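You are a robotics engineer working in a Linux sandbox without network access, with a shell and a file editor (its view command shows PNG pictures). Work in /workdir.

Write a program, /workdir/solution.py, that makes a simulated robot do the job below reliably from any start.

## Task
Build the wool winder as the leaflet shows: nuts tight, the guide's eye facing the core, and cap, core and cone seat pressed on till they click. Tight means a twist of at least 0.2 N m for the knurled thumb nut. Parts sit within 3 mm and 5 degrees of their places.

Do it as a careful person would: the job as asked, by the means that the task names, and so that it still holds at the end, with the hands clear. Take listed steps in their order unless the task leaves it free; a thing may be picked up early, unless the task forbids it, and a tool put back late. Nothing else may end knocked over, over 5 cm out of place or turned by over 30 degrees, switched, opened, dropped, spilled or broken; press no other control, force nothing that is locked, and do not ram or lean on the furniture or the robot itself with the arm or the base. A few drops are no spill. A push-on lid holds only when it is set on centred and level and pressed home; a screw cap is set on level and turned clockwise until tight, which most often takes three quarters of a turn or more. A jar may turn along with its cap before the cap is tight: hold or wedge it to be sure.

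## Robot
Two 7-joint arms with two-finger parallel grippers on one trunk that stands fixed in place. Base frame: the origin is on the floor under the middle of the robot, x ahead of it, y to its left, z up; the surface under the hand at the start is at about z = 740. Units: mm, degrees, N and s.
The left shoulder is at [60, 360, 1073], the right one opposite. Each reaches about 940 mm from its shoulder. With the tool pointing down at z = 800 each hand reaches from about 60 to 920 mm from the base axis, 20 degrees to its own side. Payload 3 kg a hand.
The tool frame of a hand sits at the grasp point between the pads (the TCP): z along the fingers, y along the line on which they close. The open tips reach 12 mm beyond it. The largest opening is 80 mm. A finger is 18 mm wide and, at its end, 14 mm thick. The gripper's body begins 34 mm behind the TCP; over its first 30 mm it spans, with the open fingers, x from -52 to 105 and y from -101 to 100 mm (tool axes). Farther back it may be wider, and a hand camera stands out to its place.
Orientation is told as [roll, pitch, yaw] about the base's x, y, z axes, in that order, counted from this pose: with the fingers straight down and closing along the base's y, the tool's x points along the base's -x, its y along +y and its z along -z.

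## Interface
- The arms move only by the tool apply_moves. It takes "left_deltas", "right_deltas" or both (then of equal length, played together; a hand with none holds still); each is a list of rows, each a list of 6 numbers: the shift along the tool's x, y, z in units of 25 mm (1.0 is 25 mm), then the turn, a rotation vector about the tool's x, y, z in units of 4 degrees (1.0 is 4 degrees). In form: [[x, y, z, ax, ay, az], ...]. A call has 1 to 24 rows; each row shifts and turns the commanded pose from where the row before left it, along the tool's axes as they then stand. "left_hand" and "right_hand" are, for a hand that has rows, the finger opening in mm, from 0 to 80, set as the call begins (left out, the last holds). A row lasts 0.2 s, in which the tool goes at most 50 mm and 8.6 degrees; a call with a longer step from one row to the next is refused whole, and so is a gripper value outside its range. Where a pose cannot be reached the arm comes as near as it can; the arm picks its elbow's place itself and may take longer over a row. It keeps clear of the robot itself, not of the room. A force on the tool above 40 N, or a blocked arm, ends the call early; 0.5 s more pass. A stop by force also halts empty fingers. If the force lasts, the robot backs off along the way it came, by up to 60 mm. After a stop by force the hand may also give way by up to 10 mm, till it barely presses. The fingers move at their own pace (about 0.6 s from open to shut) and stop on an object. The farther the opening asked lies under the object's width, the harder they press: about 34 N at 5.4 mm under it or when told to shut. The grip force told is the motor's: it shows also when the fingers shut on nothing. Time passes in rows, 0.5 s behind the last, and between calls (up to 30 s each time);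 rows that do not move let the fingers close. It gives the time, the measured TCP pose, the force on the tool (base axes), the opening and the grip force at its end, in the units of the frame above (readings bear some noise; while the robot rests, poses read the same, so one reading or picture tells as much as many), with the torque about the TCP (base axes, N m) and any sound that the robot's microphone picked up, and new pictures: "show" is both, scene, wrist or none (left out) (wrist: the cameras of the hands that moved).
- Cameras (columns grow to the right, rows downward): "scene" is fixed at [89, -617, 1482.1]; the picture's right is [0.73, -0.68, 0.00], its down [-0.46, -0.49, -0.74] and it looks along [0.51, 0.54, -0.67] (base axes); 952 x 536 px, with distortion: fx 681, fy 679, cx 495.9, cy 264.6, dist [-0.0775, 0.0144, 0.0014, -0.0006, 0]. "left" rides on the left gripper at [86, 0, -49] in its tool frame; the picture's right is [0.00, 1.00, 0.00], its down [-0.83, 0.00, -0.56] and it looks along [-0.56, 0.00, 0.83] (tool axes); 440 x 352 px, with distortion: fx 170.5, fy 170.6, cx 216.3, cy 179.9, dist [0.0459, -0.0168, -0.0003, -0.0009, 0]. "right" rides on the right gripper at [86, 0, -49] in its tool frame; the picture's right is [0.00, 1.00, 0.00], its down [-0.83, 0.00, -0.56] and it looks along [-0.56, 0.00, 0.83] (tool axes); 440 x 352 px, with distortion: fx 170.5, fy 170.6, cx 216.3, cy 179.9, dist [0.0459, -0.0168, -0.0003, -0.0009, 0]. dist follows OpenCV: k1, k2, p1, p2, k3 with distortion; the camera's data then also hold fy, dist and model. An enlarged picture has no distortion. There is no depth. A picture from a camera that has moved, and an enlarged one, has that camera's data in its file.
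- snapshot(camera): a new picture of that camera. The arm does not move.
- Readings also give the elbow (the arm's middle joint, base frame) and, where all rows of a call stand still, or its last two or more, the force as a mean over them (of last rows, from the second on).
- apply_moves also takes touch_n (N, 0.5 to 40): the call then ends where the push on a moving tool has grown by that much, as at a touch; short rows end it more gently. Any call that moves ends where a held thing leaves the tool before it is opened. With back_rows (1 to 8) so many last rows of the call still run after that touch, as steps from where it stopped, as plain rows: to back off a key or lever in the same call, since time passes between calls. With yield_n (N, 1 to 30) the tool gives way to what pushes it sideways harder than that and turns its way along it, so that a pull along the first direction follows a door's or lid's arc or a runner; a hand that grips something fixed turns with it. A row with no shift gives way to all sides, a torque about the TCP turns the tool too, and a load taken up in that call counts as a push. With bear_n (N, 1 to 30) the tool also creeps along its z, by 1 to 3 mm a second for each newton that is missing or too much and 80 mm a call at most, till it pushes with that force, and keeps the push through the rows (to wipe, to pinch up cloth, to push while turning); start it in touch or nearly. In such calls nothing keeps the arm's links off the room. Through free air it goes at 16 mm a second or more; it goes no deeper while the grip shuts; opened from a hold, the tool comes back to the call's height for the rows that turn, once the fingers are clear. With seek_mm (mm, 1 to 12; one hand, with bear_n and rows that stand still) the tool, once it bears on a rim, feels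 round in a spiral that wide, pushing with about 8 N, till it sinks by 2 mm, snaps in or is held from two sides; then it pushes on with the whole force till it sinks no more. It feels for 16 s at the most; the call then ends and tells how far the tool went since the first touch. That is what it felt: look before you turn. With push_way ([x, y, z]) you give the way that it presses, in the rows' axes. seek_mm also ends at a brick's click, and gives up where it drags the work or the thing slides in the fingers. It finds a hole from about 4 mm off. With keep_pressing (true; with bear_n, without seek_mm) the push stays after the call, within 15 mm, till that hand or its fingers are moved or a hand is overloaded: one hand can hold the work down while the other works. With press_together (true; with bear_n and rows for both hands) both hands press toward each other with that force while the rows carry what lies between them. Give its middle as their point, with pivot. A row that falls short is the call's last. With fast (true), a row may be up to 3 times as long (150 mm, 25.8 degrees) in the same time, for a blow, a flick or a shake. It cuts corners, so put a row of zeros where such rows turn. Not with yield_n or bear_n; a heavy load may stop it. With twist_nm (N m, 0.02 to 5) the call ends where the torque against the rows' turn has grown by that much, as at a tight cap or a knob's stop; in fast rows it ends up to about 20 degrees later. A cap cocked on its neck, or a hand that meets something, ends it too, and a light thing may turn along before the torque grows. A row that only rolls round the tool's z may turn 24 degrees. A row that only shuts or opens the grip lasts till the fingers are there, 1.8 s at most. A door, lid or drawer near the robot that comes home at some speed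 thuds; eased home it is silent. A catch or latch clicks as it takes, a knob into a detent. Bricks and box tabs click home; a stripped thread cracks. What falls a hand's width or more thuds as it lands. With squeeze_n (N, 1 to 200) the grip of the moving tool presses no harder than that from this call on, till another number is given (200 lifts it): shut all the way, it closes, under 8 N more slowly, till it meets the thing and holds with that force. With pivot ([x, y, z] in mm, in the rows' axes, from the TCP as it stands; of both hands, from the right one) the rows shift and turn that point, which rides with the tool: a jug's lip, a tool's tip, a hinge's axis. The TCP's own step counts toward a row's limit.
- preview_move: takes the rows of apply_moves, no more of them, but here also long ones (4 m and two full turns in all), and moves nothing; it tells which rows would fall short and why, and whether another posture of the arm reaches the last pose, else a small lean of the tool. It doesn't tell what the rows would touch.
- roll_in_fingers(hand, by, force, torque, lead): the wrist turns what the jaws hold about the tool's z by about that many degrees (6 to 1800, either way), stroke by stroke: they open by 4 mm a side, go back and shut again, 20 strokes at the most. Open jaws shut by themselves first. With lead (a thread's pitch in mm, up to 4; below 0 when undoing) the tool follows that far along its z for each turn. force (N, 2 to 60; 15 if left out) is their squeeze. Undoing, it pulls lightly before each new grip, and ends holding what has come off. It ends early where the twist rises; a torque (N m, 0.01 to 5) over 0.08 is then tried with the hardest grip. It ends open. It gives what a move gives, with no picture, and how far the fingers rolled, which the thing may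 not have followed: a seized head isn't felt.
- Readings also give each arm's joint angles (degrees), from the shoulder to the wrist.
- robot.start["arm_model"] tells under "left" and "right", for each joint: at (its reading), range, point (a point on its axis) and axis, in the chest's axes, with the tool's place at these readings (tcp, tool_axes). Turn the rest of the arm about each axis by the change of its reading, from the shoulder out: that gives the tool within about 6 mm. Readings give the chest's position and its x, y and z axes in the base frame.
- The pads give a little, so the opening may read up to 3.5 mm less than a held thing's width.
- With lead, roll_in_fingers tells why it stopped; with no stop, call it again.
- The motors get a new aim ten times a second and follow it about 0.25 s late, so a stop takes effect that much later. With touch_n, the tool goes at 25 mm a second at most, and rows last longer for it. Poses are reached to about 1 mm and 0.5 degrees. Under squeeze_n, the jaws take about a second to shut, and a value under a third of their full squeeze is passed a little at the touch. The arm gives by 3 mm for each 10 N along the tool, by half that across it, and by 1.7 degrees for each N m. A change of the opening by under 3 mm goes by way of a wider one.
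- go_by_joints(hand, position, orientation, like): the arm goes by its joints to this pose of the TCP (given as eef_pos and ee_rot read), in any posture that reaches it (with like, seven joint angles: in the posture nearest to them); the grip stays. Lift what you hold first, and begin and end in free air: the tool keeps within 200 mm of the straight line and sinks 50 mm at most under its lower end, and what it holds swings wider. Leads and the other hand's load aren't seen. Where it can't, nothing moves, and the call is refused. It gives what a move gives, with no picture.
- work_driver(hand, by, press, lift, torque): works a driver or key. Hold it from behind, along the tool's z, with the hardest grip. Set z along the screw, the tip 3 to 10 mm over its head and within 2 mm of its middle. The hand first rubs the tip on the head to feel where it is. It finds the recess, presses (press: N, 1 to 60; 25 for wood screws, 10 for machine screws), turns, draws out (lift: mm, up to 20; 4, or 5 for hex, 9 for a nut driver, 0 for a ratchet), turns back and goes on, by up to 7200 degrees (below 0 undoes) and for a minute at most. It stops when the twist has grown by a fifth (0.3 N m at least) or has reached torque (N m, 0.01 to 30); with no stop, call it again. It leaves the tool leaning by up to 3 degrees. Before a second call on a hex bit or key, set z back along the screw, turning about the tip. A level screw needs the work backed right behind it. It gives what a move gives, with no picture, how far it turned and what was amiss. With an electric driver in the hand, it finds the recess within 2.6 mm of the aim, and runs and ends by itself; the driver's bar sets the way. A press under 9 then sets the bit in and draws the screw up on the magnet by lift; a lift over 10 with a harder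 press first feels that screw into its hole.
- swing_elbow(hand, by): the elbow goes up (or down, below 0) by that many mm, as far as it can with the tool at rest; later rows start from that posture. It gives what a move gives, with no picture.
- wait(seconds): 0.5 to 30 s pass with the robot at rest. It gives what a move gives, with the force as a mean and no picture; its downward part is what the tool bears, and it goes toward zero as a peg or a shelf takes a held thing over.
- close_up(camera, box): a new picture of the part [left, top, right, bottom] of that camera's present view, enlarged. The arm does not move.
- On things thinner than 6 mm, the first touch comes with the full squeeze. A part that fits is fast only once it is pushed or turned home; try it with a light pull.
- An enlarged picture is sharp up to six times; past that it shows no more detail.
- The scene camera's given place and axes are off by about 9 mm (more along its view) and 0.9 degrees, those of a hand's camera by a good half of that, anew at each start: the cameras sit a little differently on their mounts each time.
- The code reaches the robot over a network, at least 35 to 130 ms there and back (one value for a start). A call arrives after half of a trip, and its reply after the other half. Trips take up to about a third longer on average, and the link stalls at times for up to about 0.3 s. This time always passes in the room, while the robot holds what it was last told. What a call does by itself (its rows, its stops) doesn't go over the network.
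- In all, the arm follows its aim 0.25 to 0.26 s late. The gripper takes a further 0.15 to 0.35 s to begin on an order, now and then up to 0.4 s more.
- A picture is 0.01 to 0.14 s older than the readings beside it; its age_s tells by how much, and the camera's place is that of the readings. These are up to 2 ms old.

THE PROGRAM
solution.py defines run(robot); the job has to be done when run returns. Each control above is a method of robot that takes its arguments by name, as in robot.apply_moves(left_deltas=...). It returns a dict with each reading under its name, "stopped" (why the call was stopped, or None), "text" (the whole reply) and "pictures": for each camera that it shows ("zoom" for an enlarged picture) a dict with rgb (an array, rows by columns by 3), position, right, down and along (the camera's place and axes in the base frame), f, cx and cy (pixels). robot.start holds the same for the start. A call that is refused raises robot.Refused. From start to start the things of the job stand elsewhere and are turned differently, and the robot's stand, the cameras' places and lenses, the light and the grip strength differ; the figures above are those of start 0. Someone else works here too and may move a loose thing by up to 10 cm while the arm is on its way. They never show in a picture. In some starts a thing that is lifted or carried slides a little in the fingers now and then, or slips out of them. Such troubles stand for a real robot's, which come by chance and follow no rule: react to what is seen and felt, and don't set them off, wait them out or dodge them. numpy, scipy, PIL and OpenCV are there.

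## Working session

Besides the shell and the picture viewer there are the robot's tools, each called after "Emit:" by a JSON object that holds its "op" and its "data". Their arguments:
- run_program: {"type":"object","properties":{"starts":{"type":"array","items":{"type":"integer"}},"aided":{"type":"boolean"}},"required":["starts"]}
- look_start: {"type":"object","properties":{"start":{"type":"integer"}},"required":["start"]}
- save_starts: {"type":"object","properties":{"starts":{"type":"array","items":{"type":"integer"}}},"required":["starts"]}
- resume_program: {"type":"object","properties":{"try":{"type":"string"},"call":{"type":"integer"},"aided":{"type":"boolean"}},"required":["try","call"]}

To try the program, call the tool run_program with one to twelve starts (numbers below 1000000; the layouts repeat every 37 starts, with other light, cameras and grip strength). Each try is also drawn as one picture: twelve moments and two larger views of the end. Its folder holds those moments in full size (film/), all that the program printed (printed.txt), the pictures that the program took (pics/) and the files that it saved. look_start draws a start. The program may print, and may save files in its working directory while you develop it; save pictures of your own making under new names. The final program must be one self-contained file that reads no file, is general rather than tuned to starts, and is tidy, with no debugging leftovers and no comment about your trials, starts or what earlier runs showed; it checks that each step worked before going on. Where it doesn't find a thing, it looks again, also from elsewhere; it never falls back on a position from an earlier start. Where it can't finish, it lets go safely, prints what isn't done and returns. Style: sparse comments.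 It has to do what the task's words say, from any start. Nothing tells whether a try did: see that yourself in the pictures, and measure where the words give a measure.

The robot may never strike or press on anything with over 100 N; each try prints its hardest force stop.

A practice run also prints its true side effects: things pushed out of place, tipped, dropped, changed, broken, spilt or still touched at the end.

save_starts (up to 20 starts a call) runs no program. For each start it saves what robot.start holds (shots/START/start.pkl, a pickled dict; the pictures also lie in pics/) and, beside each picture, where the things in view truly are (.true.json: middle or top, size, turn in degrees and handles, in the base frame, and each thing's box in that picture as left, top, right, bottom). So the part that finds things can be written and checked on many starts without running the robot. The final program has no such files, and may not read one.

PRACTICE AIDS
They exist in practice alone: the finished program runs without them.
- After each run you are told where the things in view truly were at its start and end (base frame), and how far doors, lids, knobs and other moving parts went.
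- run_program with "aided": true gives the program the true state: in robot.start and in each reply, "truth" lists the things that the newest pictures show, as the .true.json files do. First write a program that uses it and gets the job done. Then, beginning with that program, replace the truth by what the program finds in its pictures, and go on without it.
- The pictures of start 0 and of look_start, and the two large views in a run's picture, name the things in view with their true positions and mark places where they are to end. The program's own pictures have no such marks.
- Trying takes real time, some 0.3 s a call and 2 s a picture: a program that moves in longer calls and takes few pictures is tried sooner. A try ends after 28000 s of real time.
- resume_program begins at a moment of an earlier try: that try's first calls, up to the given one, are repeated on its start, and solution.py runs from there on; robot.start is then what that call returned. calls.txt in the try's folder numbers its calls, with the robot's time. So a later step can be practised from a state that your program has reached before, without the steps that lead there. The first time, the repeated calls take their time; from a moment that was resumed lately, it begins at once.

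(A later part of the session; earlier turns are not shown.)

```bash
cd /workdir/dev; sed -n 1,400p m_job.py
```

```text
# ---------------------------------------------------------------- grips

Grips = namedtuple('Grips', 'p R width cost')
Move = namedtuple('Move', 'arm grip width goal seat then', defaults=(None, None, None))
LEANS = (0, 8, 16, 24, 32, 40, 48, 56, 65, 75, 90, 105, 120, 135, 150, 165, 180)
SLACK = 12.0
NUT_GRIP = 17.0
TIGHT = (0.3, 0.23)
ROCKING = (-12, 12)
SURE, LIKELY, DOUBTFUL = 0.45, 0.35, 0.27
PROBES = ((0, 0), (0, 0), (2, 0), (-2, 0), (0, 1.5), (0, -1.5), (4, 0), (-4, 0), (2, 2), (-2, -2), (2, -2), (-2, 2))
DRAGS = at_height(polygon(45, 16), 0)
PATIENCE = 14


def slanting_grips():
    """Grips askew across the cover, for when it leans with one long edge on something."""
    rows, (_, half, middle) = [], COVER.corners.max(0) - COVER.middle
    for u, skew, lean, depth, end in itertools.product(range(-48, 145, 4), np.arange(-27.5, 28, 5), (-8, 0, 8),
                                                       (1.5, 2.5, 3.5), (0, 180)):
        R = turn([skew, 0, 0]) @ turn([0, lean, 0]) @ rot_z(end) @ TOOL_DOWN
        edge = abs(np.array([0, half, np.copysign(middle, skew)]) @ R[:, 2])
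        if 2 * edge + depth < 20:
            cost = abs(u - COVER.mass[0]) / 50 + abs(skew) / 20 + 3.5 - depth
            rows.append(([u, 0, middle] + R[:, 2] * (edge + depth - 12), R, 51.0, cost))
    return Grips(*map(np.array, zip(*rows)))


@functools.lru_cache(None)
def grips_of(kind, twist=0):
    """All the tool poses, in the part's frame, in which the pads hold it and nothing else meets it."""
    if kind is COVER and twist:
        return slanting_grips()
    cloud, columns = thinned(kind.cloud, 4.5), []
    for rank, hold in enumerate(kind.holds):
        heights = np.arange(hold.z0 - 8, hold.z1 + 9, np.clip((hold.z1 - hold.z0) // 5, 1, 3))
        lean, z, off = (x.ravel() for x in np.meshgrid(np.unique(np.outer((1, -1), LEANS))[1:], heights, (0, 4, 7, 10)))
        R = Rotation.from_euler('y', lean[:, None], degrees=True).as_matrix() @ TOOL_DOWN
        p = np.c_[off * np.sign(lean), 0 * z, z]
        line = (at_height(np.zeros((40, 2)), 0) + np.outer(np.linspace(hold.z0, hold.z1, 40), UP) - p[:, None]) @ R
        contact = ((abs(line[..., 0]) < 7.5) & (abs(line[..., 2] - 1.75) < 8.75)).mean(1) * (hold.z1 - hold.z0)
        cost = 1.5 * rank + np.maximum(min(hold.z1 - hold.z0, 13) - contact, 0) / 5 + off / 8
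        cost -= 0.01 * (z - hold.z1) * np.cos(np.radians(lean))
        keep = (contact > 3.2) & ((off == 0) | (abs(abs(lean) - 90) < 70))
        p, R, cost, free = p[keep], R[keep], cost[keep], None
        for angle in np.add(hold.turns, twist * kind.round):
            at, Q = Pose([*hold.at, 0], rot_z(angle))(p), rot_z(angle) @ R
            if free is None or not kind.round:
                x, y, z = ((cloud - at[:, None]) @ Q).transpose(2, 0, 1)
                free = ~((abs(x) < 11) & (z < 13) & (abs(y) > hold.width / 2 + 1.2)
                         | (z < np.where(abs(x) < 26, -31, -42)) & (x > -60)).any(1)
                hiding = ((x > 25) & (z < -25) & (abs(y) < 12)).any(1)
            columns.append((at[free], Q[free], np.full(free.sum(), hold.width), (cost + 2 * hiding)[free]))
    return Grips(*map(np.concatenate, zip(*columns)))


def lean_of(R):
    return np.degrees(np.arccos(np.clip(-R[..., 2, 2], -1, 1)))


class Planner:
    """Chooses an arm and a grip with which a thing can be taken where it lies and let go at one of some goals."""

    TIPS = np.array([(x, y, 12) for x in (-9, 9) for y in (-14, -1, 1, 14)], float)
    BODY = np.array([(x, y, -34) for x in (-22, 22) for y in (-100, -50, 0, 50, 100)] + [(115, 0, -44)], float)

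    def __init__(self, world, thing, without=(), twist=0):
        self.world, self.thing = world, thing
        self.grips, self.terrain = grips_of(thing.kind, twist), world.terrain(thing, *without)

    def costs(self, arm, pose, index, lean=58.0, give=0.0):
        p, R = pose(self.grips.p[index]), pose.R @ self.grips.R[index]
        cost = np.where(lean_of(R) < lean, (lean_of(R) / 18) ** 2 + arm.strain(p, R, give), np.inf)
        easy = np.isfinite(cost)
        tips = self.TIPS + np.sign(self.TIPS * [0, 1, 0]) * (self.grips.width[index][easy, None, None] + SLACK) / 2
        points = np.concatenate([tips, np.broadcast_to(self.BODY, (len(tips), *self.BODY.shape))], 1)
        gap, roomy = (self.terrain.gap(x @ R[easy].transpose(0, 2, 1) + p[easy, None])
                      for x in (points, tips + np.sign(tips) * [4, 4, 0]))
        cost[easy] += np.where(gap > 0.9, np.maximum(3 - gap, 0) / 3 + 0.8 * (roomy < 0), np.inf)
        return cost, arm.posture(p, R)[1]

    def taking(self, arm, pose, give=0.0):
        """The costs of all grips on the thing where it lies, more for those like one that has failed."""
        cost, roll = self.costs(arm, pose, slice(None), give=give)
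        easy = np.isfinite(cost)
        p, R = pose(self.grips.p[easy]), pose.R @ self.grips.R[easy]
        gap = self.terrain.gap(arm.wrist(p, R), True) if easy.any() else 0
        cost[easy] += np.where(gap > 0, np.maximum(25 - gap, 0) / 8, np.inf)
        for miss in self.world.misses:
            cost[easy] += 2 * ((R * miss.R).sum((1, 2)) > 2.75) * (np.linalg.norm(p - miss.p, axis=1) < 30)
        return cost, roll

    def clear(self, arm, tool, width):
        cloud, way = hand_cloud(min(width + SLACK, 80)), [backed(tool, by) for by in (0, 13, 40)]
        return (self.terrain.gap(arm.wrist(*stacked(way)), True).min() > 0
                and all(self.terrain.gap(pose(cloud)) > 0.9 for pose in way))

    def choose(self, arms, goals, lean=58.0, limit=99.0, give=0.0, start=None):
        """The cheapest move; goals are poses with their own costs."""
        grips, start, tried = self.grips, start or self.thing.pose, {}
        taking = [self.taking(arm, start, give) for arm in arms]
        for bound in (1.5, 4.0, 30.0):
            rows = []
            for a, (arm, (cost, roll)) in enumerate(zip(arms, taking)):
                index = np.flatnonzero(cost + grips.cost < bound)
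                here = arm.posture(arm.aim.p, arm.aim.R)[1]
                first = (cost + grips.cost + abs(roll - here) / 250)[index] + norm(arm.aim.p - start.p) / 1500
                for g, (goal, extra) in enumerate(goals):
                    last, end = self.costs(arm, goal, index, lean)
                    total = first + last + extra + abs(end - roll[index]) / 150
                    rows.append(np.c_[total, np.full((len(index), 2), (a, g)), index][total < limit])
            rows = np.vstack(rows)
            for total, *choice in rows[rows[:, 0].argsort()]:
                a, g, i = map(int, choice)
                if total > bound + 2.5 or len(tried) > 2500:
                    break
                grip, width = Pose(grips.p[i], grips.R[i]), grips.width[i]
                for key, tool in (((a, i), start @ grip), ((a, i, g), goals[g][0] @ grip)):
                    if key not in tried:
                        tried[key] = self.clear(arms[a], tool, width)
                    if not tried[key]:
                        break
                else:
                    tools = [start @ grip, goals[g][0] @ grip]
                    if self.reaches(arms[a], tools, tried):
                        return Move(arms[a], grip.inv, width, goals[g][0])
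        return None

    def choose_pair(self, arms):
        """A move in which one hand takes the thing and the other then takes it over, from its top."""
        grips, start, tried, options = self.grips, self.thing.pose, {}, []
        upright = np.flatnonzero(lean_of(grips.R) < 10)
        upright = upright[grips.cost[upright].argsort()][:400]
        for arm in arms:
            cost = self.taking(arm, start)[0] + grips.cost
            order = cost.argsort()[:np.isfinite(cost).sum()]
            sorts = np.c_[grips.p[order, 2], grips.R[order, 2, 2], grips.R[order, 2, 0], grips.width[order]]
            for i in order[np.sort(np.unique(sorts.round(2), axis=0, return_index=True)[1])][:60]:
                first, width = Pose(grips.p[i], grips.R[i]), grips.width[i]
                if self.clear(arm, start @ first, width):
                    cloud = first(np.r_[fingers(width).cloud(4), fingers(width).corners, PALM.cloud(20)])
                    for k in upright:
                        second = Pose(grips.p[k], grips.R[k])
                        bodies = fingers(grips.width[k]), fingers(grips.width[k] + SLACK), PALM
                        if all(body.distance(second.inv(cloud)).min() > 3.2 for body in bodies):
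                            then = Move(self.world.other(arm), second.inv, grips.width[k])
                            options.append((cost[i] + grips.cost[k], Move(arm, first.inv, width, then=then)))
                            break
        return next((move for _, move in sorted(options, key=by_first)
                     if self.reaches(move.arm, [start @ move.grip.inv], tried)), None)

    def place(self, arm, goals):
        """The cheapest goal for a thing that is held already."""
        options = []
        for goal, extra in goals:
            tool = goal @ arm.grip.inv
            cost = extra + arm.strain(tool.p, tool.R) + arm.effort(tool)
            if np.isfinite(cost) and self.clear(arm, tool.raised(6), arm.held_width):
                options.append((cost, goal))
        return min(options, key=by_first)[1] if options else None

    def reaches(self, arm, tools, tried):
        for tool in tools:
            key = (arm.side, *np.round(tool.p / 15), *np.round(tool.R.ravel() * 8))
            if key not in tried and (lean_of(tool.R) > 20 or arm.strain(tool.p, tool.R) > 1):
                self.world.park(self.world.other(arm))
                tried[key] = arm.would_reach(tool.raised(60), tool)
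            if not tried.get(key, True):
                return False
        return True


# ---------------------------------------------------------------- the job

class Job:
    def __init__(self, robot):
        self.robot, self.world, self.seats = robot, World(robot), leaflet_steps()
        self.last_seen, self.tries, self.clicks = {}, 0, 0
        self.failures = Trouble, robot.Refused, ValueError, cv2.error

    def seated(self, kind):
        return next(seat.thing for seat in self.seats if seat.kind is kind)

    def spot(self, seat):
        return self.world.base.pose @ Pose([*seat.at, seat.height])

    def turns(self, seat):
        """The first of the turns about the upright in which a part fits its seat, and the step between them."""
        kind = seat.kind
        if kind not in KEYED:
            return 0, 15 if kind.round else kind.period
        mate, step = KEYED[kind]
        yaw = self.seated(mate).pose.yaw - self.world.base.pose.yaw
        return (180 - step * (0.5 + yaw / TOOTH[mate]) if kind in TOOTH else yaw), step

    def goals(self, seat):
        kind, (first, step) = seat.kind, self.turns(seat)
        poses = [self.spot(seat).raised(seat.drop) @ Pose(R=rot_z(first + a)) for a in range(0, 360, step)]
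        if kind.flips and seat.thing is None:
            poses += [pose @ Pose(UP * kind.height, turn([180, 0, 0])) for pose in poses]
        return [(pose, (kind is CRANK) * angle_between(pose.R[:, 0], -self.world.base.pose.R[:, 0]) / 60)
                for pose in poses]

    def free_spots(self, thing, rest=None, tilts=(0,)):
        """Poses in which a thing could be let go on the bare table, where both arms reach."""
        kind, terrain = thing.kind, self.world.terrain(thing)
        if kind is COVER:
            stand, goals = self.world.parts(STAND)[0].pose.raised(14), []
            for shift, end, flip, tilt in itertools.product((0, -26, 26), (0, 180), (0, 180), (0, -20, 20)):
                pose = kind.resting(rot_z(end) @ turn([flip + tilt, 0, 0]), 0)
                pose = pose.shifted(((kind.middle + [shift, 0, 0]) - pose(kind.middle)) * [1, 1, 0])
                goals.append((stand @ pose, (abs(shift) + abs(tilt)) / 15))
            return goals
        spots = at_height(list(itertools.product(range(380, 720, 20), range(-300, 301, 20))), TABLE)
        inside = [cv2.pointPolygonTest(np.float32(self.world.table), tuple(spot[:2]), True) for spot in spots]
        spare = np.minimum(terrain.room(spots), inside) - np.ptp(kind.corners, axis=0).max() / 2
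        far = np.max([np.linalg.norm(spots - arm.shoulder, axis=1) for arm in self.world.arms], 0)
        cost = (np.maximum(55 - spare, 0) / 10 + np.maximum(far - 770, 0) / 15 + 99 * (spare < 12)
                + np.linalg.norm(spots - thing.centre, axis=1) / 400)
        if thing.hinders:
            cost += np.maximum(400 - np.linalg.norm(spots - thing.hinders.centre, axis=1), 0) / 20
        goals = []
        for _ in range(3):
            i = cost.argmin()
            for yaw, tilt, flip in itertools.product(range(0, 360, 30), tilts, (0, 180)[:1 + kind.flips]):
                pose = kind.resting(rot_z(yaw) @ turn([0, tilt + flip, 0]) @ (kind.rests[0] if rest is None else rest))
                goals.append((pose.shifted((spots[i] - pose(kind.middle)) * [1, 1, 0]), cost[i] - cost.min()))
            cost[np.linalg.norm(spots - spots[i], axis=1) < 90] += 50
        return goals

    # finding

    def forget(self, thing):
        self.last_seen[thing.kind] = thing.centre
        if thing.seat:
            thing.seat.thing, thing.seat.done = None, False
        self.world.things.remove(thing)

    def loose(self, kind):
        """A thing of this kind that is yet to be fitted."""
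        world = self.world
        for effort in range(5):
            things = [thing for thing in world.parts() if thing.seat is None and kind in thing.scores]
            if things:
                return max(things, key=lambda thing: thing.scores[kind] - max(thing.scores.values())
                           - 0.001 * norm(thing.centre - world.base.centre) / 100)
            for thing in world.parts():
                unsure = effort > 1 and thing.scores[thing.kind] < 2 and thing.kind not in (COVER, GUIDE)
                if thing.seat is None and (unsure or effort and thing.kind in alikes(kind)):
                    self.forget(thing)
            note('search', kind.name, effort)
            world.search(kind, self.last_seen.pop(kind, None), effort)
        raise Trouble(f'no {kind.name} is in sight')

    # taking and letting go

    def plan(self, thing, seat, arms):
        """A move straight to the seat or, failing that, to a spot from which it is easier."""
        planner = Planner(self.world, thing)
        move = seat and planner.choose(arms, self.goals(seat), 1.0 if seat.finish == 'screw' else 34.0, 12.0)
        if move:
            return move._replace(seat=seat)
        kind, spots = thing.kind, self.free_spots(thing)
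        rocking = self.free_spots(thing, tilts=ROCKING) if kind in (SPACER, CAP, SPRING, NUT) else spots
        return (self.fetch(thing, arms, spots) or planner.choose(arms, rocking) or planner.choose_pair(arms)
                or self.detour(planner, arms, rocking))

    def fetch(self, thing, arms, spots, without=()):
        """A move to one of these spots, if need be close to the wrist's limit."""
        for give, twist in ((0, 0), (20, 0), (20, 5), (20, 10), (45, 0)):
            move = Planner(self.world, thing, without, twist).choose(arms, spots, give=give)
            if move:
                return move
        return None

    def detour(self, planner, arms, upright):
        """A move that lays a fallen thing where it can be stood up."""
        thing = planner.thing
        rests = [turn([0, a, 0]) for a in (90, -90)] if thing.kind.round else [thing.pose.R]
        for pose, _ in (goal for rest in rests for goal in self.free_spots(thing, rest)):
            tilted = [pose.turned(pose.R[:, 1] * a, pose(thing.kind.middle)) for a in ROCKING * thing.kind.round]
            move = planner.choose(arms, [(pose, 0)] + [(goal.raised(1.5), 3) for goal in tilted])
            if move and planner.choose(self.world.arms, upright, start=pose):
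                return move
        return planner.choose(arms, self.free_spots(thing, thing.pose.R))

    def make_room(self, thing):
        """Moves away a loose part that keeps the hands from a thing; tells whether there was one."""
        world, spots = self.world, self.free_spots(thing)
        others = sorted((other for other in world.parts() if other is not thing and not other.seat
                         and norm(other.centre - thing.centre) < 400), key=lambda other: norm(other.centre - thing.centre))
        for count, other in enumerate(others, 1):
            if self.fetch(thing, world.arms, spots, others[:count]):
                other.hinders = thing
                self.put_aside(other)
                return True
        return False

    def drag(self, thing):
        """Draws a thing that no grip fits toward the open, with the shut fingertips on its top."""
        world, terrain, body = self.world, self.world.terrain(thing), thing.pose(thing.kind.cloud)
        ways = body + DRAGS[:, None] * np.array([0.3, 0.6, 1])[:, None, None, None]
        bumps = (terrain.near[terrain.cells(ways)] > ways[..., 2] + 2).mean((0, 2))
        room = np.minimum(terrain.room(ways[-1], body[:, 2].min() + 3), 35).mean(1)
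        outward = np.linalg.norm(thing.centre + DRAGS - [500, 0, TABLE], axis=1)
        shift = DRAGS[(200 * bumps - room + outward / 30).argmin()]
        top = thing.pose(thing.kind.mass)
        top[2] = body[np.linalg.norm((body - top)[:, :2], axis=1) < 15, 2].max() + 12
        arm, tool = self.fingertips(terrain, [top, top + shift / 2, top + shift], 0)
        note('drag', thing.kind.name, arm.side, top, shift)
        world.travel(arm, tool.raised(12), 0)
        if not arm.go(tool.raised(-5), mm=2, touch_n=4):
            arm.go(arm.pose.shifted(shift), mm=5, bear_n=6)
            thing.pose = thing.pose.shifted(shift)
        arm.go(arm.pose.raised(40), mm=20)

    def fingertips(self, terrain, points, gap):
        """An arm and its upright pose at the first of these points, such that the shut hand clears all of them."""
        options = []
        for arm, yaw in itertools.product(self.world.arms, range(0, 360, 15)):
            tools = [pointing_down(point, yaw) for point in points]
            cost = arm.strain(*stacked(tools)).max() + arm.effort(tools[0])
            if np.isfinite(cost) and all(terrain.gap(tool(hand_cloud(2 * gap))) > gap for tool in tools):
                options.append((cost, arm, tools[0]))
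        if not options:
            raise Trouble('no fingertip can get there')
        return min(options, key=by_first)[1:]

    def put_aside(self, thing):
        move = self.take(thing)
        if move:
            self.set_down(move.arm, move.goal)

    def take(self, thing, seat=None):
        """Takes a thing for a seat; gives the move, or None if the thing turns out to be of another kind."""
        world, kind = self.world, seat.kind if seat else thing.kind
        for _ in range(3):
            if not world.lies_plainly(thing) and not thing.views and not world.study(thing):
                break
            if kind not in thing.scores:
                return None
            thing.kind = kind
            move = self.plan(thing, seat, world.arms)
            if move is None:
                if seat and self.make_room(thing):
                    continue
                if self.tries > 1 and world.level(thing.centre) != TABLE + 7 and np.ptp(thing.corners[:, 2]) < 60:
                    with contextlib.suppress(Trouble):
                        self.drag(thing)
                break
            world.travel(move.arm, backed(thing.pose @ move.grip.inv, 42), max(move.width + SLACK + 8, 50))
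            if world.examine(move.arm.look(thing.corners, 13), thing):
                move = thing.kind is kind and self.plan(thing, seat, [move.arm])
                if move:
                    return self.grasp(thing, move)
            elif thing.views or not world.study(thing):
                break
        self.forget(thing)
        raise Trouble(f'the {kind.name} could not be taken')

    def grasp(self, thing, move):
        arm, tool = move.arm, thing.pose @ move.grip.inv
        note('grasp', arm.side, thing.kind.name, 'tcp in part', move.grip.inv.p, 'lean', lean_of(tool.R), 'roll',
             arm.posture(tool.p, tool.R), 'q7', arm.joints[6])
        if norm(tool.inv(arm.aim.p)[:2]) > 3 or norm(turn_of(tool.R.T @ arm.aim.R)) > 4:
            self.world.travel(arm, backed(tool, 42), move.width + SLACK)
        arm.rebase()
        arm.go(backed(tool, 28), move.width + SLACK, mm=14)
        thing.views, thing.taken_from = [], thing.pose
        self.close_on(thing, move)
        if thing.seat:
            thing.seat.thing, thing.seat.done, thing.seat = None, False, None
        return move

    def close_on(self, thing, move):
        arm, pose = move.arm, thing.pose
        tool = pose @ move.grip.inv
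        self.world.misses.append(tool)
        touched = not arm.go(tool, mm=5, touch_n=12)
        if norm(arm.pose.p - tool.p) > 6 or touched and tool.inv(arm.pose.p)[2] < -1.5:
            raise Trouble(f'the arm met something at the {thing.kind.name}')
        if touched:
            arm.go(backed(arm.pose, 1))
        arm.pause(opening=0, squeeze_n=200)
        note('  shut', arm.width, 'error', arm.pose.p - tool.p, 'force', arm.force)
        if not max(move.width - 5, 2) < arm.width < move.width + 1.8:
            arm.pause(opening=move.width + SLACK)
            raise Trouble(f'the fingers did not get the {thing.kind.name}')
        self.world.misses.pop()
        arm.load, arm.held_width = thing, arm.width
        arm.grip = move.grip.shifted((arm.pose.inv(pose.p) - move.grip.p) * [1, 0, 1])

    def feel_load(self, arm, view, depth_known=False):
        """Fits how the load sits in the fingers."""
        kind, tool = arm.load.kind, view.hand[1]
        pose, ways = tool @ arm.grip, tool.R.T[::2] * [[1], [not depth_known]]
        spreads = (0.4, 0.25, 0.1 if depth_known else 0.8, 0.3, 1.2, 1.5 if kind.round else 0.7)
        self.world.shade([view], arm.load)
```

```bash
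cd /workdir/dev; sed -n 400,790p m_job.py
```

```text
        self.world.shade([view], arm.load)
        fits, expected = [], len(Edges(view, kind.shape, pose).points) + 1
        for tilt, radius in ((0, 0.8), (24, 9.0), (72, 16.0)):
            poses = [pose.turned(tool.R[:, 1] * a, tool.p) for a in range(-tilt, tilt + 1, 4)]
            found = refine([view], kind, snap(view, kind, poses, radius, ways), spreads, tool.R)
            toll = bool(tilt) * (0.06 + 0.005 * min(norm(turn_of(found.R @ pose.R.T)), 20))
            shown = min(1.2 * len(Edges(view, kind.shape, found).points) / expected, 1)
            fits.append((support([view], kind, found) * shown ** 0.5 - toll, found))
            fit, found = max(fits, key=by_first)
            if tilt and fit > 0.3 * kind.clarity:
                note('  load', [round(float(f), 2) for f, _ in fits], (found(kind.middle) - pose(kind.middle)) @ tool.R,
                     turn_of(found.R @ pose.R.T) @ tool.R)
                arm.grip, arm.load.pose = tool.inv @ found, found
                return
        note('  load unseen', [round(float(f), 2) for f, _ in fits])

    def bring(self, arm, pose):
        """Moves the load to a pose nearby, making up for what the arm lacks."""
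        tool = pose @ arm.grip.inv
        arm.go(tool, mm=20)
        for _ in range(2):
            if norm((arm.pose.p - tool.p)[:2]) > 0.45 or norm(turn_of(tool.R.T @ arm.pose.R)) > 0.5:
                arm.rebase()
                arm.go(tool)

    def lower(self, arm, height, force=7.0, step=4.0):
        """Lowers the load's middle to a height or till it touches; gives how much is left."""
        arm.go(arm.aim.raised(height - arm.load.centre[2]), mm=step, touch_n=force)
        return arm.load.centre[2] - height

    def let_go(self, arm, back=42.0):
        arm.load = None
        arm.pause(opening=arm.held_width + SLACK)
        above = arm.pose.raised(12 * (lean_of(arm.pose.R) < 35))
        arm.go([above, backed(above, back - above.inv(arm.pose.p)[2])], mm=16)

    def set_down(self, arm, goal=None):
        thing = arm.load
        goal = goal or Planner(self.world, thing).place(arm, self.free_spots(thing)) or thing.taken_from
        self.world.travel(arm, goal.raised(15) @ arm.grip.inv)
        self.feel_load(arm, arm.look(thing.corners))
        self.bring(arm, goal.raised(10))
        left = self.lower(arm, goal(thing.kind.middle)[2] - 4, 4.0)
        note('set down', thing.kind.name, left - 4, thing.centre)
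        self.let_go(arm)
        thing.pose = goal.shifted((thing.centre - goal(thing.kind.middle)) * [1, 1, 0])

    def meet(self, arm, seconds, opening, apart=0.0):
        """Brings the hands face to face over the table; seconds are the other one's choices in this one's frame."""
        world, other, terrain, options = self.world, self.world.other(arm), self.world.terrain(), []
        for second in seconds:
            cloud = thinned(np.r_[hand_cloud(arm.width), arm.grip(arm.load.kind.cloud), second(hand_cloud(80))], 11)
            facing = swing(unit(UP - second.axis), [0, -arm.sign, 0])
            for x, y, spin in itertools.product((430, 500, 570), (-100, 0, 100), range(0, 360, 30)):
                tool = Pose([x, y, TABLE], turn([0, spin, 0]) @ facing)
                wrists = [hand.wrist(pose.p, pose.R) for hand, pose in ((arm, tool), (other, tool @ second))]
                tool = tool.raised(20 - terrain.gap(np.vstack([tool(cloud), *wrists]), True))
                tools = (tool, backed(tool @ second, apart))
                cost = sum(20 * hand.strain(pose.p, pose.R) + 12 * hand.effort(pose) + lean_of(pose.R)
                           for hand, pose in zip((arm, other), tools))
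                options.append((cost + tool.p[2], tools))
        for cost, (tool, second) in sorted(options, key=by_first)[:40]:
            if np.isfinite(cost) and arm.would_reach(tool) and other.would_reach(backed(second, 60), second):
                note('meeting', tool.p, tool.axis, tool.R[:, 0], second.p, second.axis, second.R[:, 0])
                world.travel(other, backed(second, 60 * bool(apart)), opening, alone=False)
                return world.travel(arm, tool, alone=False)
        raise Trouble('the hands cannot meet')

    def hand_over(self, giver, move):
        """Turns a thing over by passing it to the other hand."""
        thing, taker = giver.load, move.arm
        self.meet(giver, [giver.grip @ move.grip.inv], move.width + SLACK, 40)
        self.feel_load(giver, giver.look(thing.corners))
        taker.rebase()
        taker.go(backed(thing.pose @ move.grip.inv, 28), mm=14)
        self.close_on(thing, move)
        self.let_go(giver, 90)

    # fitting

    def aim(self, arm, seat, goal, check=True):
        """Looks past the load at its seat and the parts there, and gives the pose in which it will fit."""
        world, thing, kind = self.world, arm.load, seat.kind
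        tool = goal.raised(seat.entry + 11 - seat.height - seat.drop) @ arm.grip.inv
        way, spare = (world.base.pose.R[:, 1], 50) if kind is COVER else (unit(tool.R[:, 0] * [1, 1, 0]), 16)
        aside = tool.shifted(-way * (((goal(kind.corners) - goal.p) @ way).max() + spare))
        usable = np.isfinite(arm.strain(aside.p, aside.R)) and world.terrain().gap(
            aside(np.r_[hand_cloud(arm.width), arm.grip(kind.cloud)])) > 4
        world.travel(arm, aside if usable else tool)
        beneath = [other for other in self.seats if other.thing and not self.locked(other) and seat.covers(other)
                   and (kind is COVER or other.at == seat.at)]
        top = self.spot(seat).raised(seat.entry - seat.height).p
        view = arm.look(np.r_[thing.corners, [top, top - 25 * UP] + [other.thing.centre for other in beneath]], 14)
        self.feel_load(arm, view)
        shift = np.zeros(3)
        if usable:
            world.shade([view], Thing(CAP, Pose(top)), [world.base])
            shift = refine([view], BASE, arm.base, (0.7, 0.7, 0.01, 0.001, 0.001, 0.001)).p - arm.base.p
        note('  base shift', usable, shift)
        if kind in KEYED:
            self.verify(view, self.seated(KEYED[kind][0]))
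        doubtful = [other for other in beneath if check and (self.verify(view, other.thing) or 1) < DOUBTFUL]
        if doubtful:
            self.inspect(doubtful)
            return self.aim(arm, seat, goal, False)
        return self.nearest(seat, thing.pose).shifted(shift + arm.base.p - world.base.pose.p)

    def nearest(self, seat, pose):
        goal = min((goal for goal, _ in self.goals(seat)), key=lambda goal: norm(turn_of(goal.R.T @ pose.R)))
        free = seat.kind.round and seat.kind not in KEYED
        return Pose(goal.p, swing(pose.axis, goal.axis) @ pose.R) if free else goal

    def verify(self, view, thing):
        """How well a picture shows a thing on its seat; None if it cannot tell."""
        kind = thing.kind
        view.blockers = []
        whole = len(Edges(view, kind.shape, thing.pose).points)
        self.world.shade([view], thing)
        if len(Edges(view, kind.shape, thing.pose).points) < max(20, 0.3 * whole):
            return None
        span = TOOTH[kind] - 1 if kind is WHITE_GEAR else kind.period if kind.round else 18  # its hexagon is too faint
        start = snap(view, kind, spins(kind, thing.pose, 1.5, span), 1.5)
        pose = refine([view], kind, start, (0.7, 0.7, 0.7, 0.2, 0.2, 3))
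        fit = support([view], kind, pose) / kind.clarity
        note('  verify', kind.name, fit, pose.p - thing.pose.p, 'turn', wrap(pose.yaw - thing.pose.yaw))
        if fit > LIKELY:
            thing.pose = Pose(thing.pose.p, rot_z(pose.yaw - thing.pose.yaw) @ thing.pose.R)
        return fit

    def insert(self, arm, seat, goal):
        thing, kind = arm.load, seat.kind
        middle = goal(kind.middle)[2]
        self.bring(arm, goal.raised(seat.entry + 5 - seat.height - seat.drop))
        depth = {'screw': 7.0, 'press': 6.0}.get(seat.finish, 2.0)
        step = KEYED[kind][1] if kind in KEYED else 0
        wiggles = iter(step * np.array([1, -2, 3, -4, 5]) / 6)
        for _ in range(9):
            left = self.lower(arm, middle - 1.5 * (not seat.drop)) - 1.5 * (not seat.drop)
            note('  lowered', left, 'force', arm.force, 'off', (thing.pose.p - goal.p)[:2])
            if left < depth:
                return
            self.seek(arm)
            before, left = left, thing.centre[2] - middle
            note('  sought', left, 'force', arm.force, 'off', (thing.pose.p - goal.p)[:2], arm.text.split('\n')[0][:150])
            if norm((thing.centre - goal(kind.middle))[:2]) > 5.8:
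                break
            if left < depth:
                return
            if left > before - 1.5:
                angle = next(wiggles, None) if step and left < 14 else None
                if angle is None:
                    break
                arm.go([arm.pose.raised(3), goal.raised(left + 3).turned(UP * (wrap(thing.pose.yaw - goal.yaw) + angle))
                        @ arm.grip.inv])
        arm.go(arm.pose.raised(seat.entry + 12 - seat.height - left), mm=10)
        raise Trouble(f'the {kind.name} did not go on')

    def plug(self, arm, seat, goal):
        """Feels for the guide's socket with light touches, since a push would slide its eye in the fingers."""
        thing, depth = arm.load, seat.entry - seat.height
        for offset in PROBES:
            self.bring(arm, goal.raised(depth + 6).shifted(arm.aim.R[:, :2] @ offset))
            left = self.lower(arm, goal(GUIDE.middle)[2] - 1.5, 4.0, 1.1) - 1.5
            note('  plug', offset, left, 'force', arm.force, 'off', (thing.pose.p - goal.p)[:2])
            if left < 5 and norm((thing.pose.p - goal.p)[:2]) < 6:
                return
            on_rim = abs(left - depth) < 5
            arm.grip = arm.pose.inv @ thing.pose.raised((depth - left) * on_rim)
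            arm.go(arm.aim.raised(max(depth - left, 0) + 6), mm=10)
            self.feel_load(arm, arm.look(thing.corners), on_rim)
        raise Trouble('the yarn guide did not go in')

    def seek(self, arm):
        down = arm.aim.R.T @ -UP
        arm.pause(2, bear_n=8, seek_mm=4, **({'push_way': down.tolist()} if down[2] < 0.999 else {}))

    def fit(self, seat):
        thing = self.loose(seat.kind)
        move = self.take(thing, seat)
        if move is None:
            return
        arm, goal = move.arm, move.goal
        if move.then:
            self.hand_over(arm, move.then)
            arm = move.then.arm
            goal = Planner(self.world, thing).place(arm, self.goals(seat)) if seat.kind is GUIDE else None
        if not goal or not (move.seat or move.then):
            return self.set_down(arm, goal)
        if seat.kind is PLATTER:
            self.read_socket(arm)
            goal = self.nearest(seat, goal @ move.grip.inv @ arm.grip)
        goal = self.aim(arm, seat, goal)
        clicks = arm.clicks
        (self.plug if seat.kind is GUIDE else self.insert)(arm, seat, goal)
        for _ in range(3 * (seat.kind is COVER)):  # one end may hang on its stud's shoulder
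            self.seek(arm)
            note('  settled', thing.centre[2] - goal(COVER.middle)[2], arm.text.split('\n')[0][:150])
            if thing.centre[2] - goal(COVER.middle)[2] < 1:
                break
        above = thing.centre[2] - goal(seat.kind.middle)[2] if seat.finish else -seat.drop
        turned = wrap(thing.pose.yaw - goal.yaw) * seat.kind.round
        self.let_go(arm)
        thing.pose, thing.seat, seat.thing = goal.raised(above).turned(UP * turned), seat, thing
        seat.done = seat.finish is None or seat.finish == 'press' and arm.clicks > clicks
        if (self.verify(arm.look(thing.corners), thing) or 0) < SURE:
            self.inspect([seat])

    def inspect(self, seats):
        """Looks, from several sides if need be, whether the parts on these seats are there."""
        views = []
        for thing in [seat.thing for seat in seats if seat.thing]:
            fits, own = [self.verify(view, thing) for view in views if view.scale(thing.centre) > 2.5], []
            while max(fits := list(filter(None, fits)), default=0) < SURE and len(own) < (3 if fits else 1):
                own.append(self.world.visit(thing.centre, 160, 60, seen_from=own, pitches=(20, 35, 0), thing=thing))
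                fits.append(self.verify(own[-1], thing))
            views += own
            if fits and max(fits) < SURE and np.mean(fits) < LIKELY:
                self.forget(thing)
                raise Trouble(f'the {thing.kind.name} is not on its seat')

    def read_socket(self, arm):
        """Shows the platter's underside to the other hand, to learn how its hexagon is turned."""
        other, thing, upright = self.world.other(arm), arm.load, arm.aim
        turns = [arm.grip.R @ rot_z(a) @ turn([0, 16, 0]) for a in range(0, 360, 90)]
        self.meet(arm, [Pose(arm.grip.p - R @ (170 * LENS.axis + LENS.p), R) for R in turns], 80)
        view = other.look(thing.corners, 6)
        pose = refine([view], PLATTER, snap(view, PLATTER, [thing.pose], 8.0, view.pose.R.T[:2]), (2, 2, 2, 3, 3, 3))
        turns = spins(SOCKET_RIM, pose, 1.0)
        fits = [support([view], SOCKET_RIM, snap(view, SOCKET_RIM, [p], 1.0, view.pose.R.T[:2])) for p in turns]
        pose = refine([view], SOCKET_RIM, turns[int(np.argmax(fits))], (1, 1, 1, 2, 2, 2))
        note('socket', support([view], PLATTER, pose), max(fits), np.median(fits), pose.p - thing.pose.p)
        arm.grip = arm.grip @ Pose(R=rot_z((thing.pose.inv @ pose).yaw))
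        self.world.park(other)
        self.world.travel(arm, Pose(arm.aim.p, upright.R))

    def press(self, seat):
        """Presses a part home with the shut fingertips."""
        world, thing = self.world, seat.thing
        home = self.spot(seat).p
        top = home + UP * (thing.kind.height + 12)
        arm, tool = self.fingertips(world.terrain(thing), [top], 4)
        world.travel(arm, tool.raised(thing.pose.p[2] - home[2] + 8))
        arm.pause(opening=0)
        clicks = arm.clicks
        for force in (30, 38):
            arm.go(tool.raised(-14), mm=1.5, touch_n=force)
            above = arm.pose.p[2] - top[2]
            note('  pressed', above, arm.force, [x for x in arm.text.split('\n') if 'heard' in x])
            arm.go(tool.raised(30), mm=20)
            if above < -3:
                self.forget(thing)
                raise Trouble(f'the {thing.kind.name} is not on its seat')
            if arm.clicks > clicks:
                break
        if arm.clicks <= clicks and above > 2:
            raise Trouble(f'the {thing.kind.name} did not click')
        thing.pose, seat.done = Pose(home, thing.pose.R), True

    def sweep(self, seat):
        """The arm that can turn farthest on a nut in one stroke, and the turns between which it can."""
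        terrain, options, yaws = self.world.terrain(), [], np.arange(-180, 180, 4)
        tools = [pointing_down(self.spot(seat).p + UP * NUT_GRIP, yaw) for yaw in yaws]
        clear = np.array([terrain.gap(np.r_[tool.shifted((5, 5, 0))(HAND_CLOUD), tool.shifted((-5, 5, 0))(HAND_CLOUD),
                                            tool.shifted((0, -7, 0))(HAND_CLOUD)]) > 4 for tool in tools])
        for arm in self.world.arms:
            free = clear & (arm.strain(*stacked(tools)) < 2.2)
            for ok, run in itertools.groupby((arm.sign * arm.posture(*stacked(tools))[1]).argsort(), free.__getitem__):
                run = list(run)
                if ok:
                    options.append((4 * len(run) - 4 - 12 * arm.effort(tools[run[-1]]), arm, yaws[run[-1]], 4 * len(run) - 4))
        return max(options, key=by_first)[1:]

    def screw(self, seat):
        """Runs a nut down in long strokes with a light grip, and tries it with the hardest where it gets stiff."""
        thing, (arm, yaw, span) = seat.thing, self.sweep(seat)
        note('screw', arm.side, yaw, span, thing.pose.p - self.spot(seat).p)
        width, home, strokes = NUT.holds[0].width, self.spot(seat), int(3400 / span)

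        def turn_back():
            turned = wrap(yaw - arm.pose.yaw + 10) + 170
            thing.pose = thing.pose.raised(-min(turned / 360, thing.pose.p[2] - home.p[2]))
            note('  stroke', turned, 'z', arm.pose.p[2] - TABLE - NUT_GRIP, 'w', arm.width, arm.force, arm.torque, arm.stopped)
            arm.pause(opening=width + 7, squeeze_n=200)
            arm.roll(-turned)
            arm.go(pointing_down(thing.pose.p + UP * NUT_GRIP, yaw))

        self.world.travel(arm, pointing_down(thing.pose.p + UP * (NUT_GRIP + 25), yaw), width + SLACK)
        arm.go(arm.aim.raised(-25), mm=5, touch_n=10)
        for stroke in range(strokes):
            arm.pause(opening=0, squeeze_n=12)
            arm.go(arm.aim.raised(-span / 360))
            running = arm.roll(span, twist_nm=0.1)
            turn_back()
            for torque in TIGHT * (not running or stroke == strokes - 1):
                if arm.tighten(min(span, 100), torque):
                    arm.go(backed(arm.pose, 42), mm=20)
                    thing.pose, seat.done = home, True
                    return
                turn_back()
        raise Trouble('the nut is not tight yet')

    def recover(self, trouble):
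        """Frees the hands after a step that went wrong."""
        for arm in self.world.arms:
            arm.rebase()
            if arm.load and isinstance(trouble, Slipped):
                thing, arm.load = arm.load, None
                self.forget(thing)
            if not arm.load and self.world.terrain().gap(arm.pose(hand_cloud(arm.width)), True) < 20:
                arm.go(backed(arm.pose, 45), mm=15)
        if isinstance(trouble, Blocked):
            for arm in self.world.arms:
                high = arm.pose.raised(max(TABLE + 270 - arm.pose.p[2], 0))
                arm.go([high, high.shifted((min(640 - high.p[0], 0), 0, 0))], mm=30)
                arm.unwind()

    def step(self):
        """Does the next thing that the job needs; tells whether there was any."""
        world = self.world
        clicks, self.clicks = self.clicks, sum(arm.clicks for arm in world.arms)
        for seat in self.seats:
            seat.done &= seat.finish != 'press' or self.clicks >= clicks  # a pop: one of them has come loose
        holding = [arm for arm in world.arms if arm.load]
        seat = next((seat for seat in self.seats if not seat.done), None)
        wound = [arm for arm in world.arms if arm.wound and norm(arm.pose.p - arm.park.p) > 40]
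        if not world.surveyed:
            world.survey(self.tries)
        elif holding:
            self.set_down(holding[0])
        elif wound:
            world.park(wound[0])
        elif seat is None:
            self.inspect([seat for seat in self.seats if not self.locked(seat)])
            for arm in world.arms:
                world.park(arm)
            return False
        elif seat.thing:
            getattr(self, seat.finish)(seat)
        elif above := [other for other in self.seats if other.thing and other.covers(seat)]:
            self.put_aside(above[-1].thing)
        else:
            self.fit(seat)
        return True

    def locked(self, seat):
        return any((other.finish == 'screw' and other.thing or other.finish and other.done)
                   and (other is seat or other.covers(seat)) for other in self.seats)

    def build(self):
        trouble, record = None, 0
        while self.tries < PATIENCE:
            try:
                if trouble:
                    self.recover(trouble)
                trouble = None
                if not self.step():
                    return
            except self.failures as error:
                trouble = error
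                note('TROUBLE', repr(trouble), [(a.side, a.pose.p, a.stopped) for a in self.world.arms])
            done = sum(seat.done for seat in self.seats)
            self.tries, record = (0, done) if done > record else (self.tries + 1, record)
        self.give_up(trouble)

    def give_up(self, trouble):
        with contextlib.suppress(*self.failures):
            self.recover(trouble)
        for arm in self.world.arms:
            with contextlib.suppress(*self.failures):
                if arm.load:
                    self.set_down(arm)
            with contextlib.suppress(*self.failures):
                if arm.load:
                    self.lower(arm, TABLE, 4.0)
                    self.let_go(arm)
                self.world.park(arm)
        left = [seat.kind.name for seat in self.seats if not seat.done]
        print(f'Stopped: {trouble or "too many steps"}. Not done:', ', '.join(left) or 'the last check')


def run(robot):
    Job(robot).build()
```

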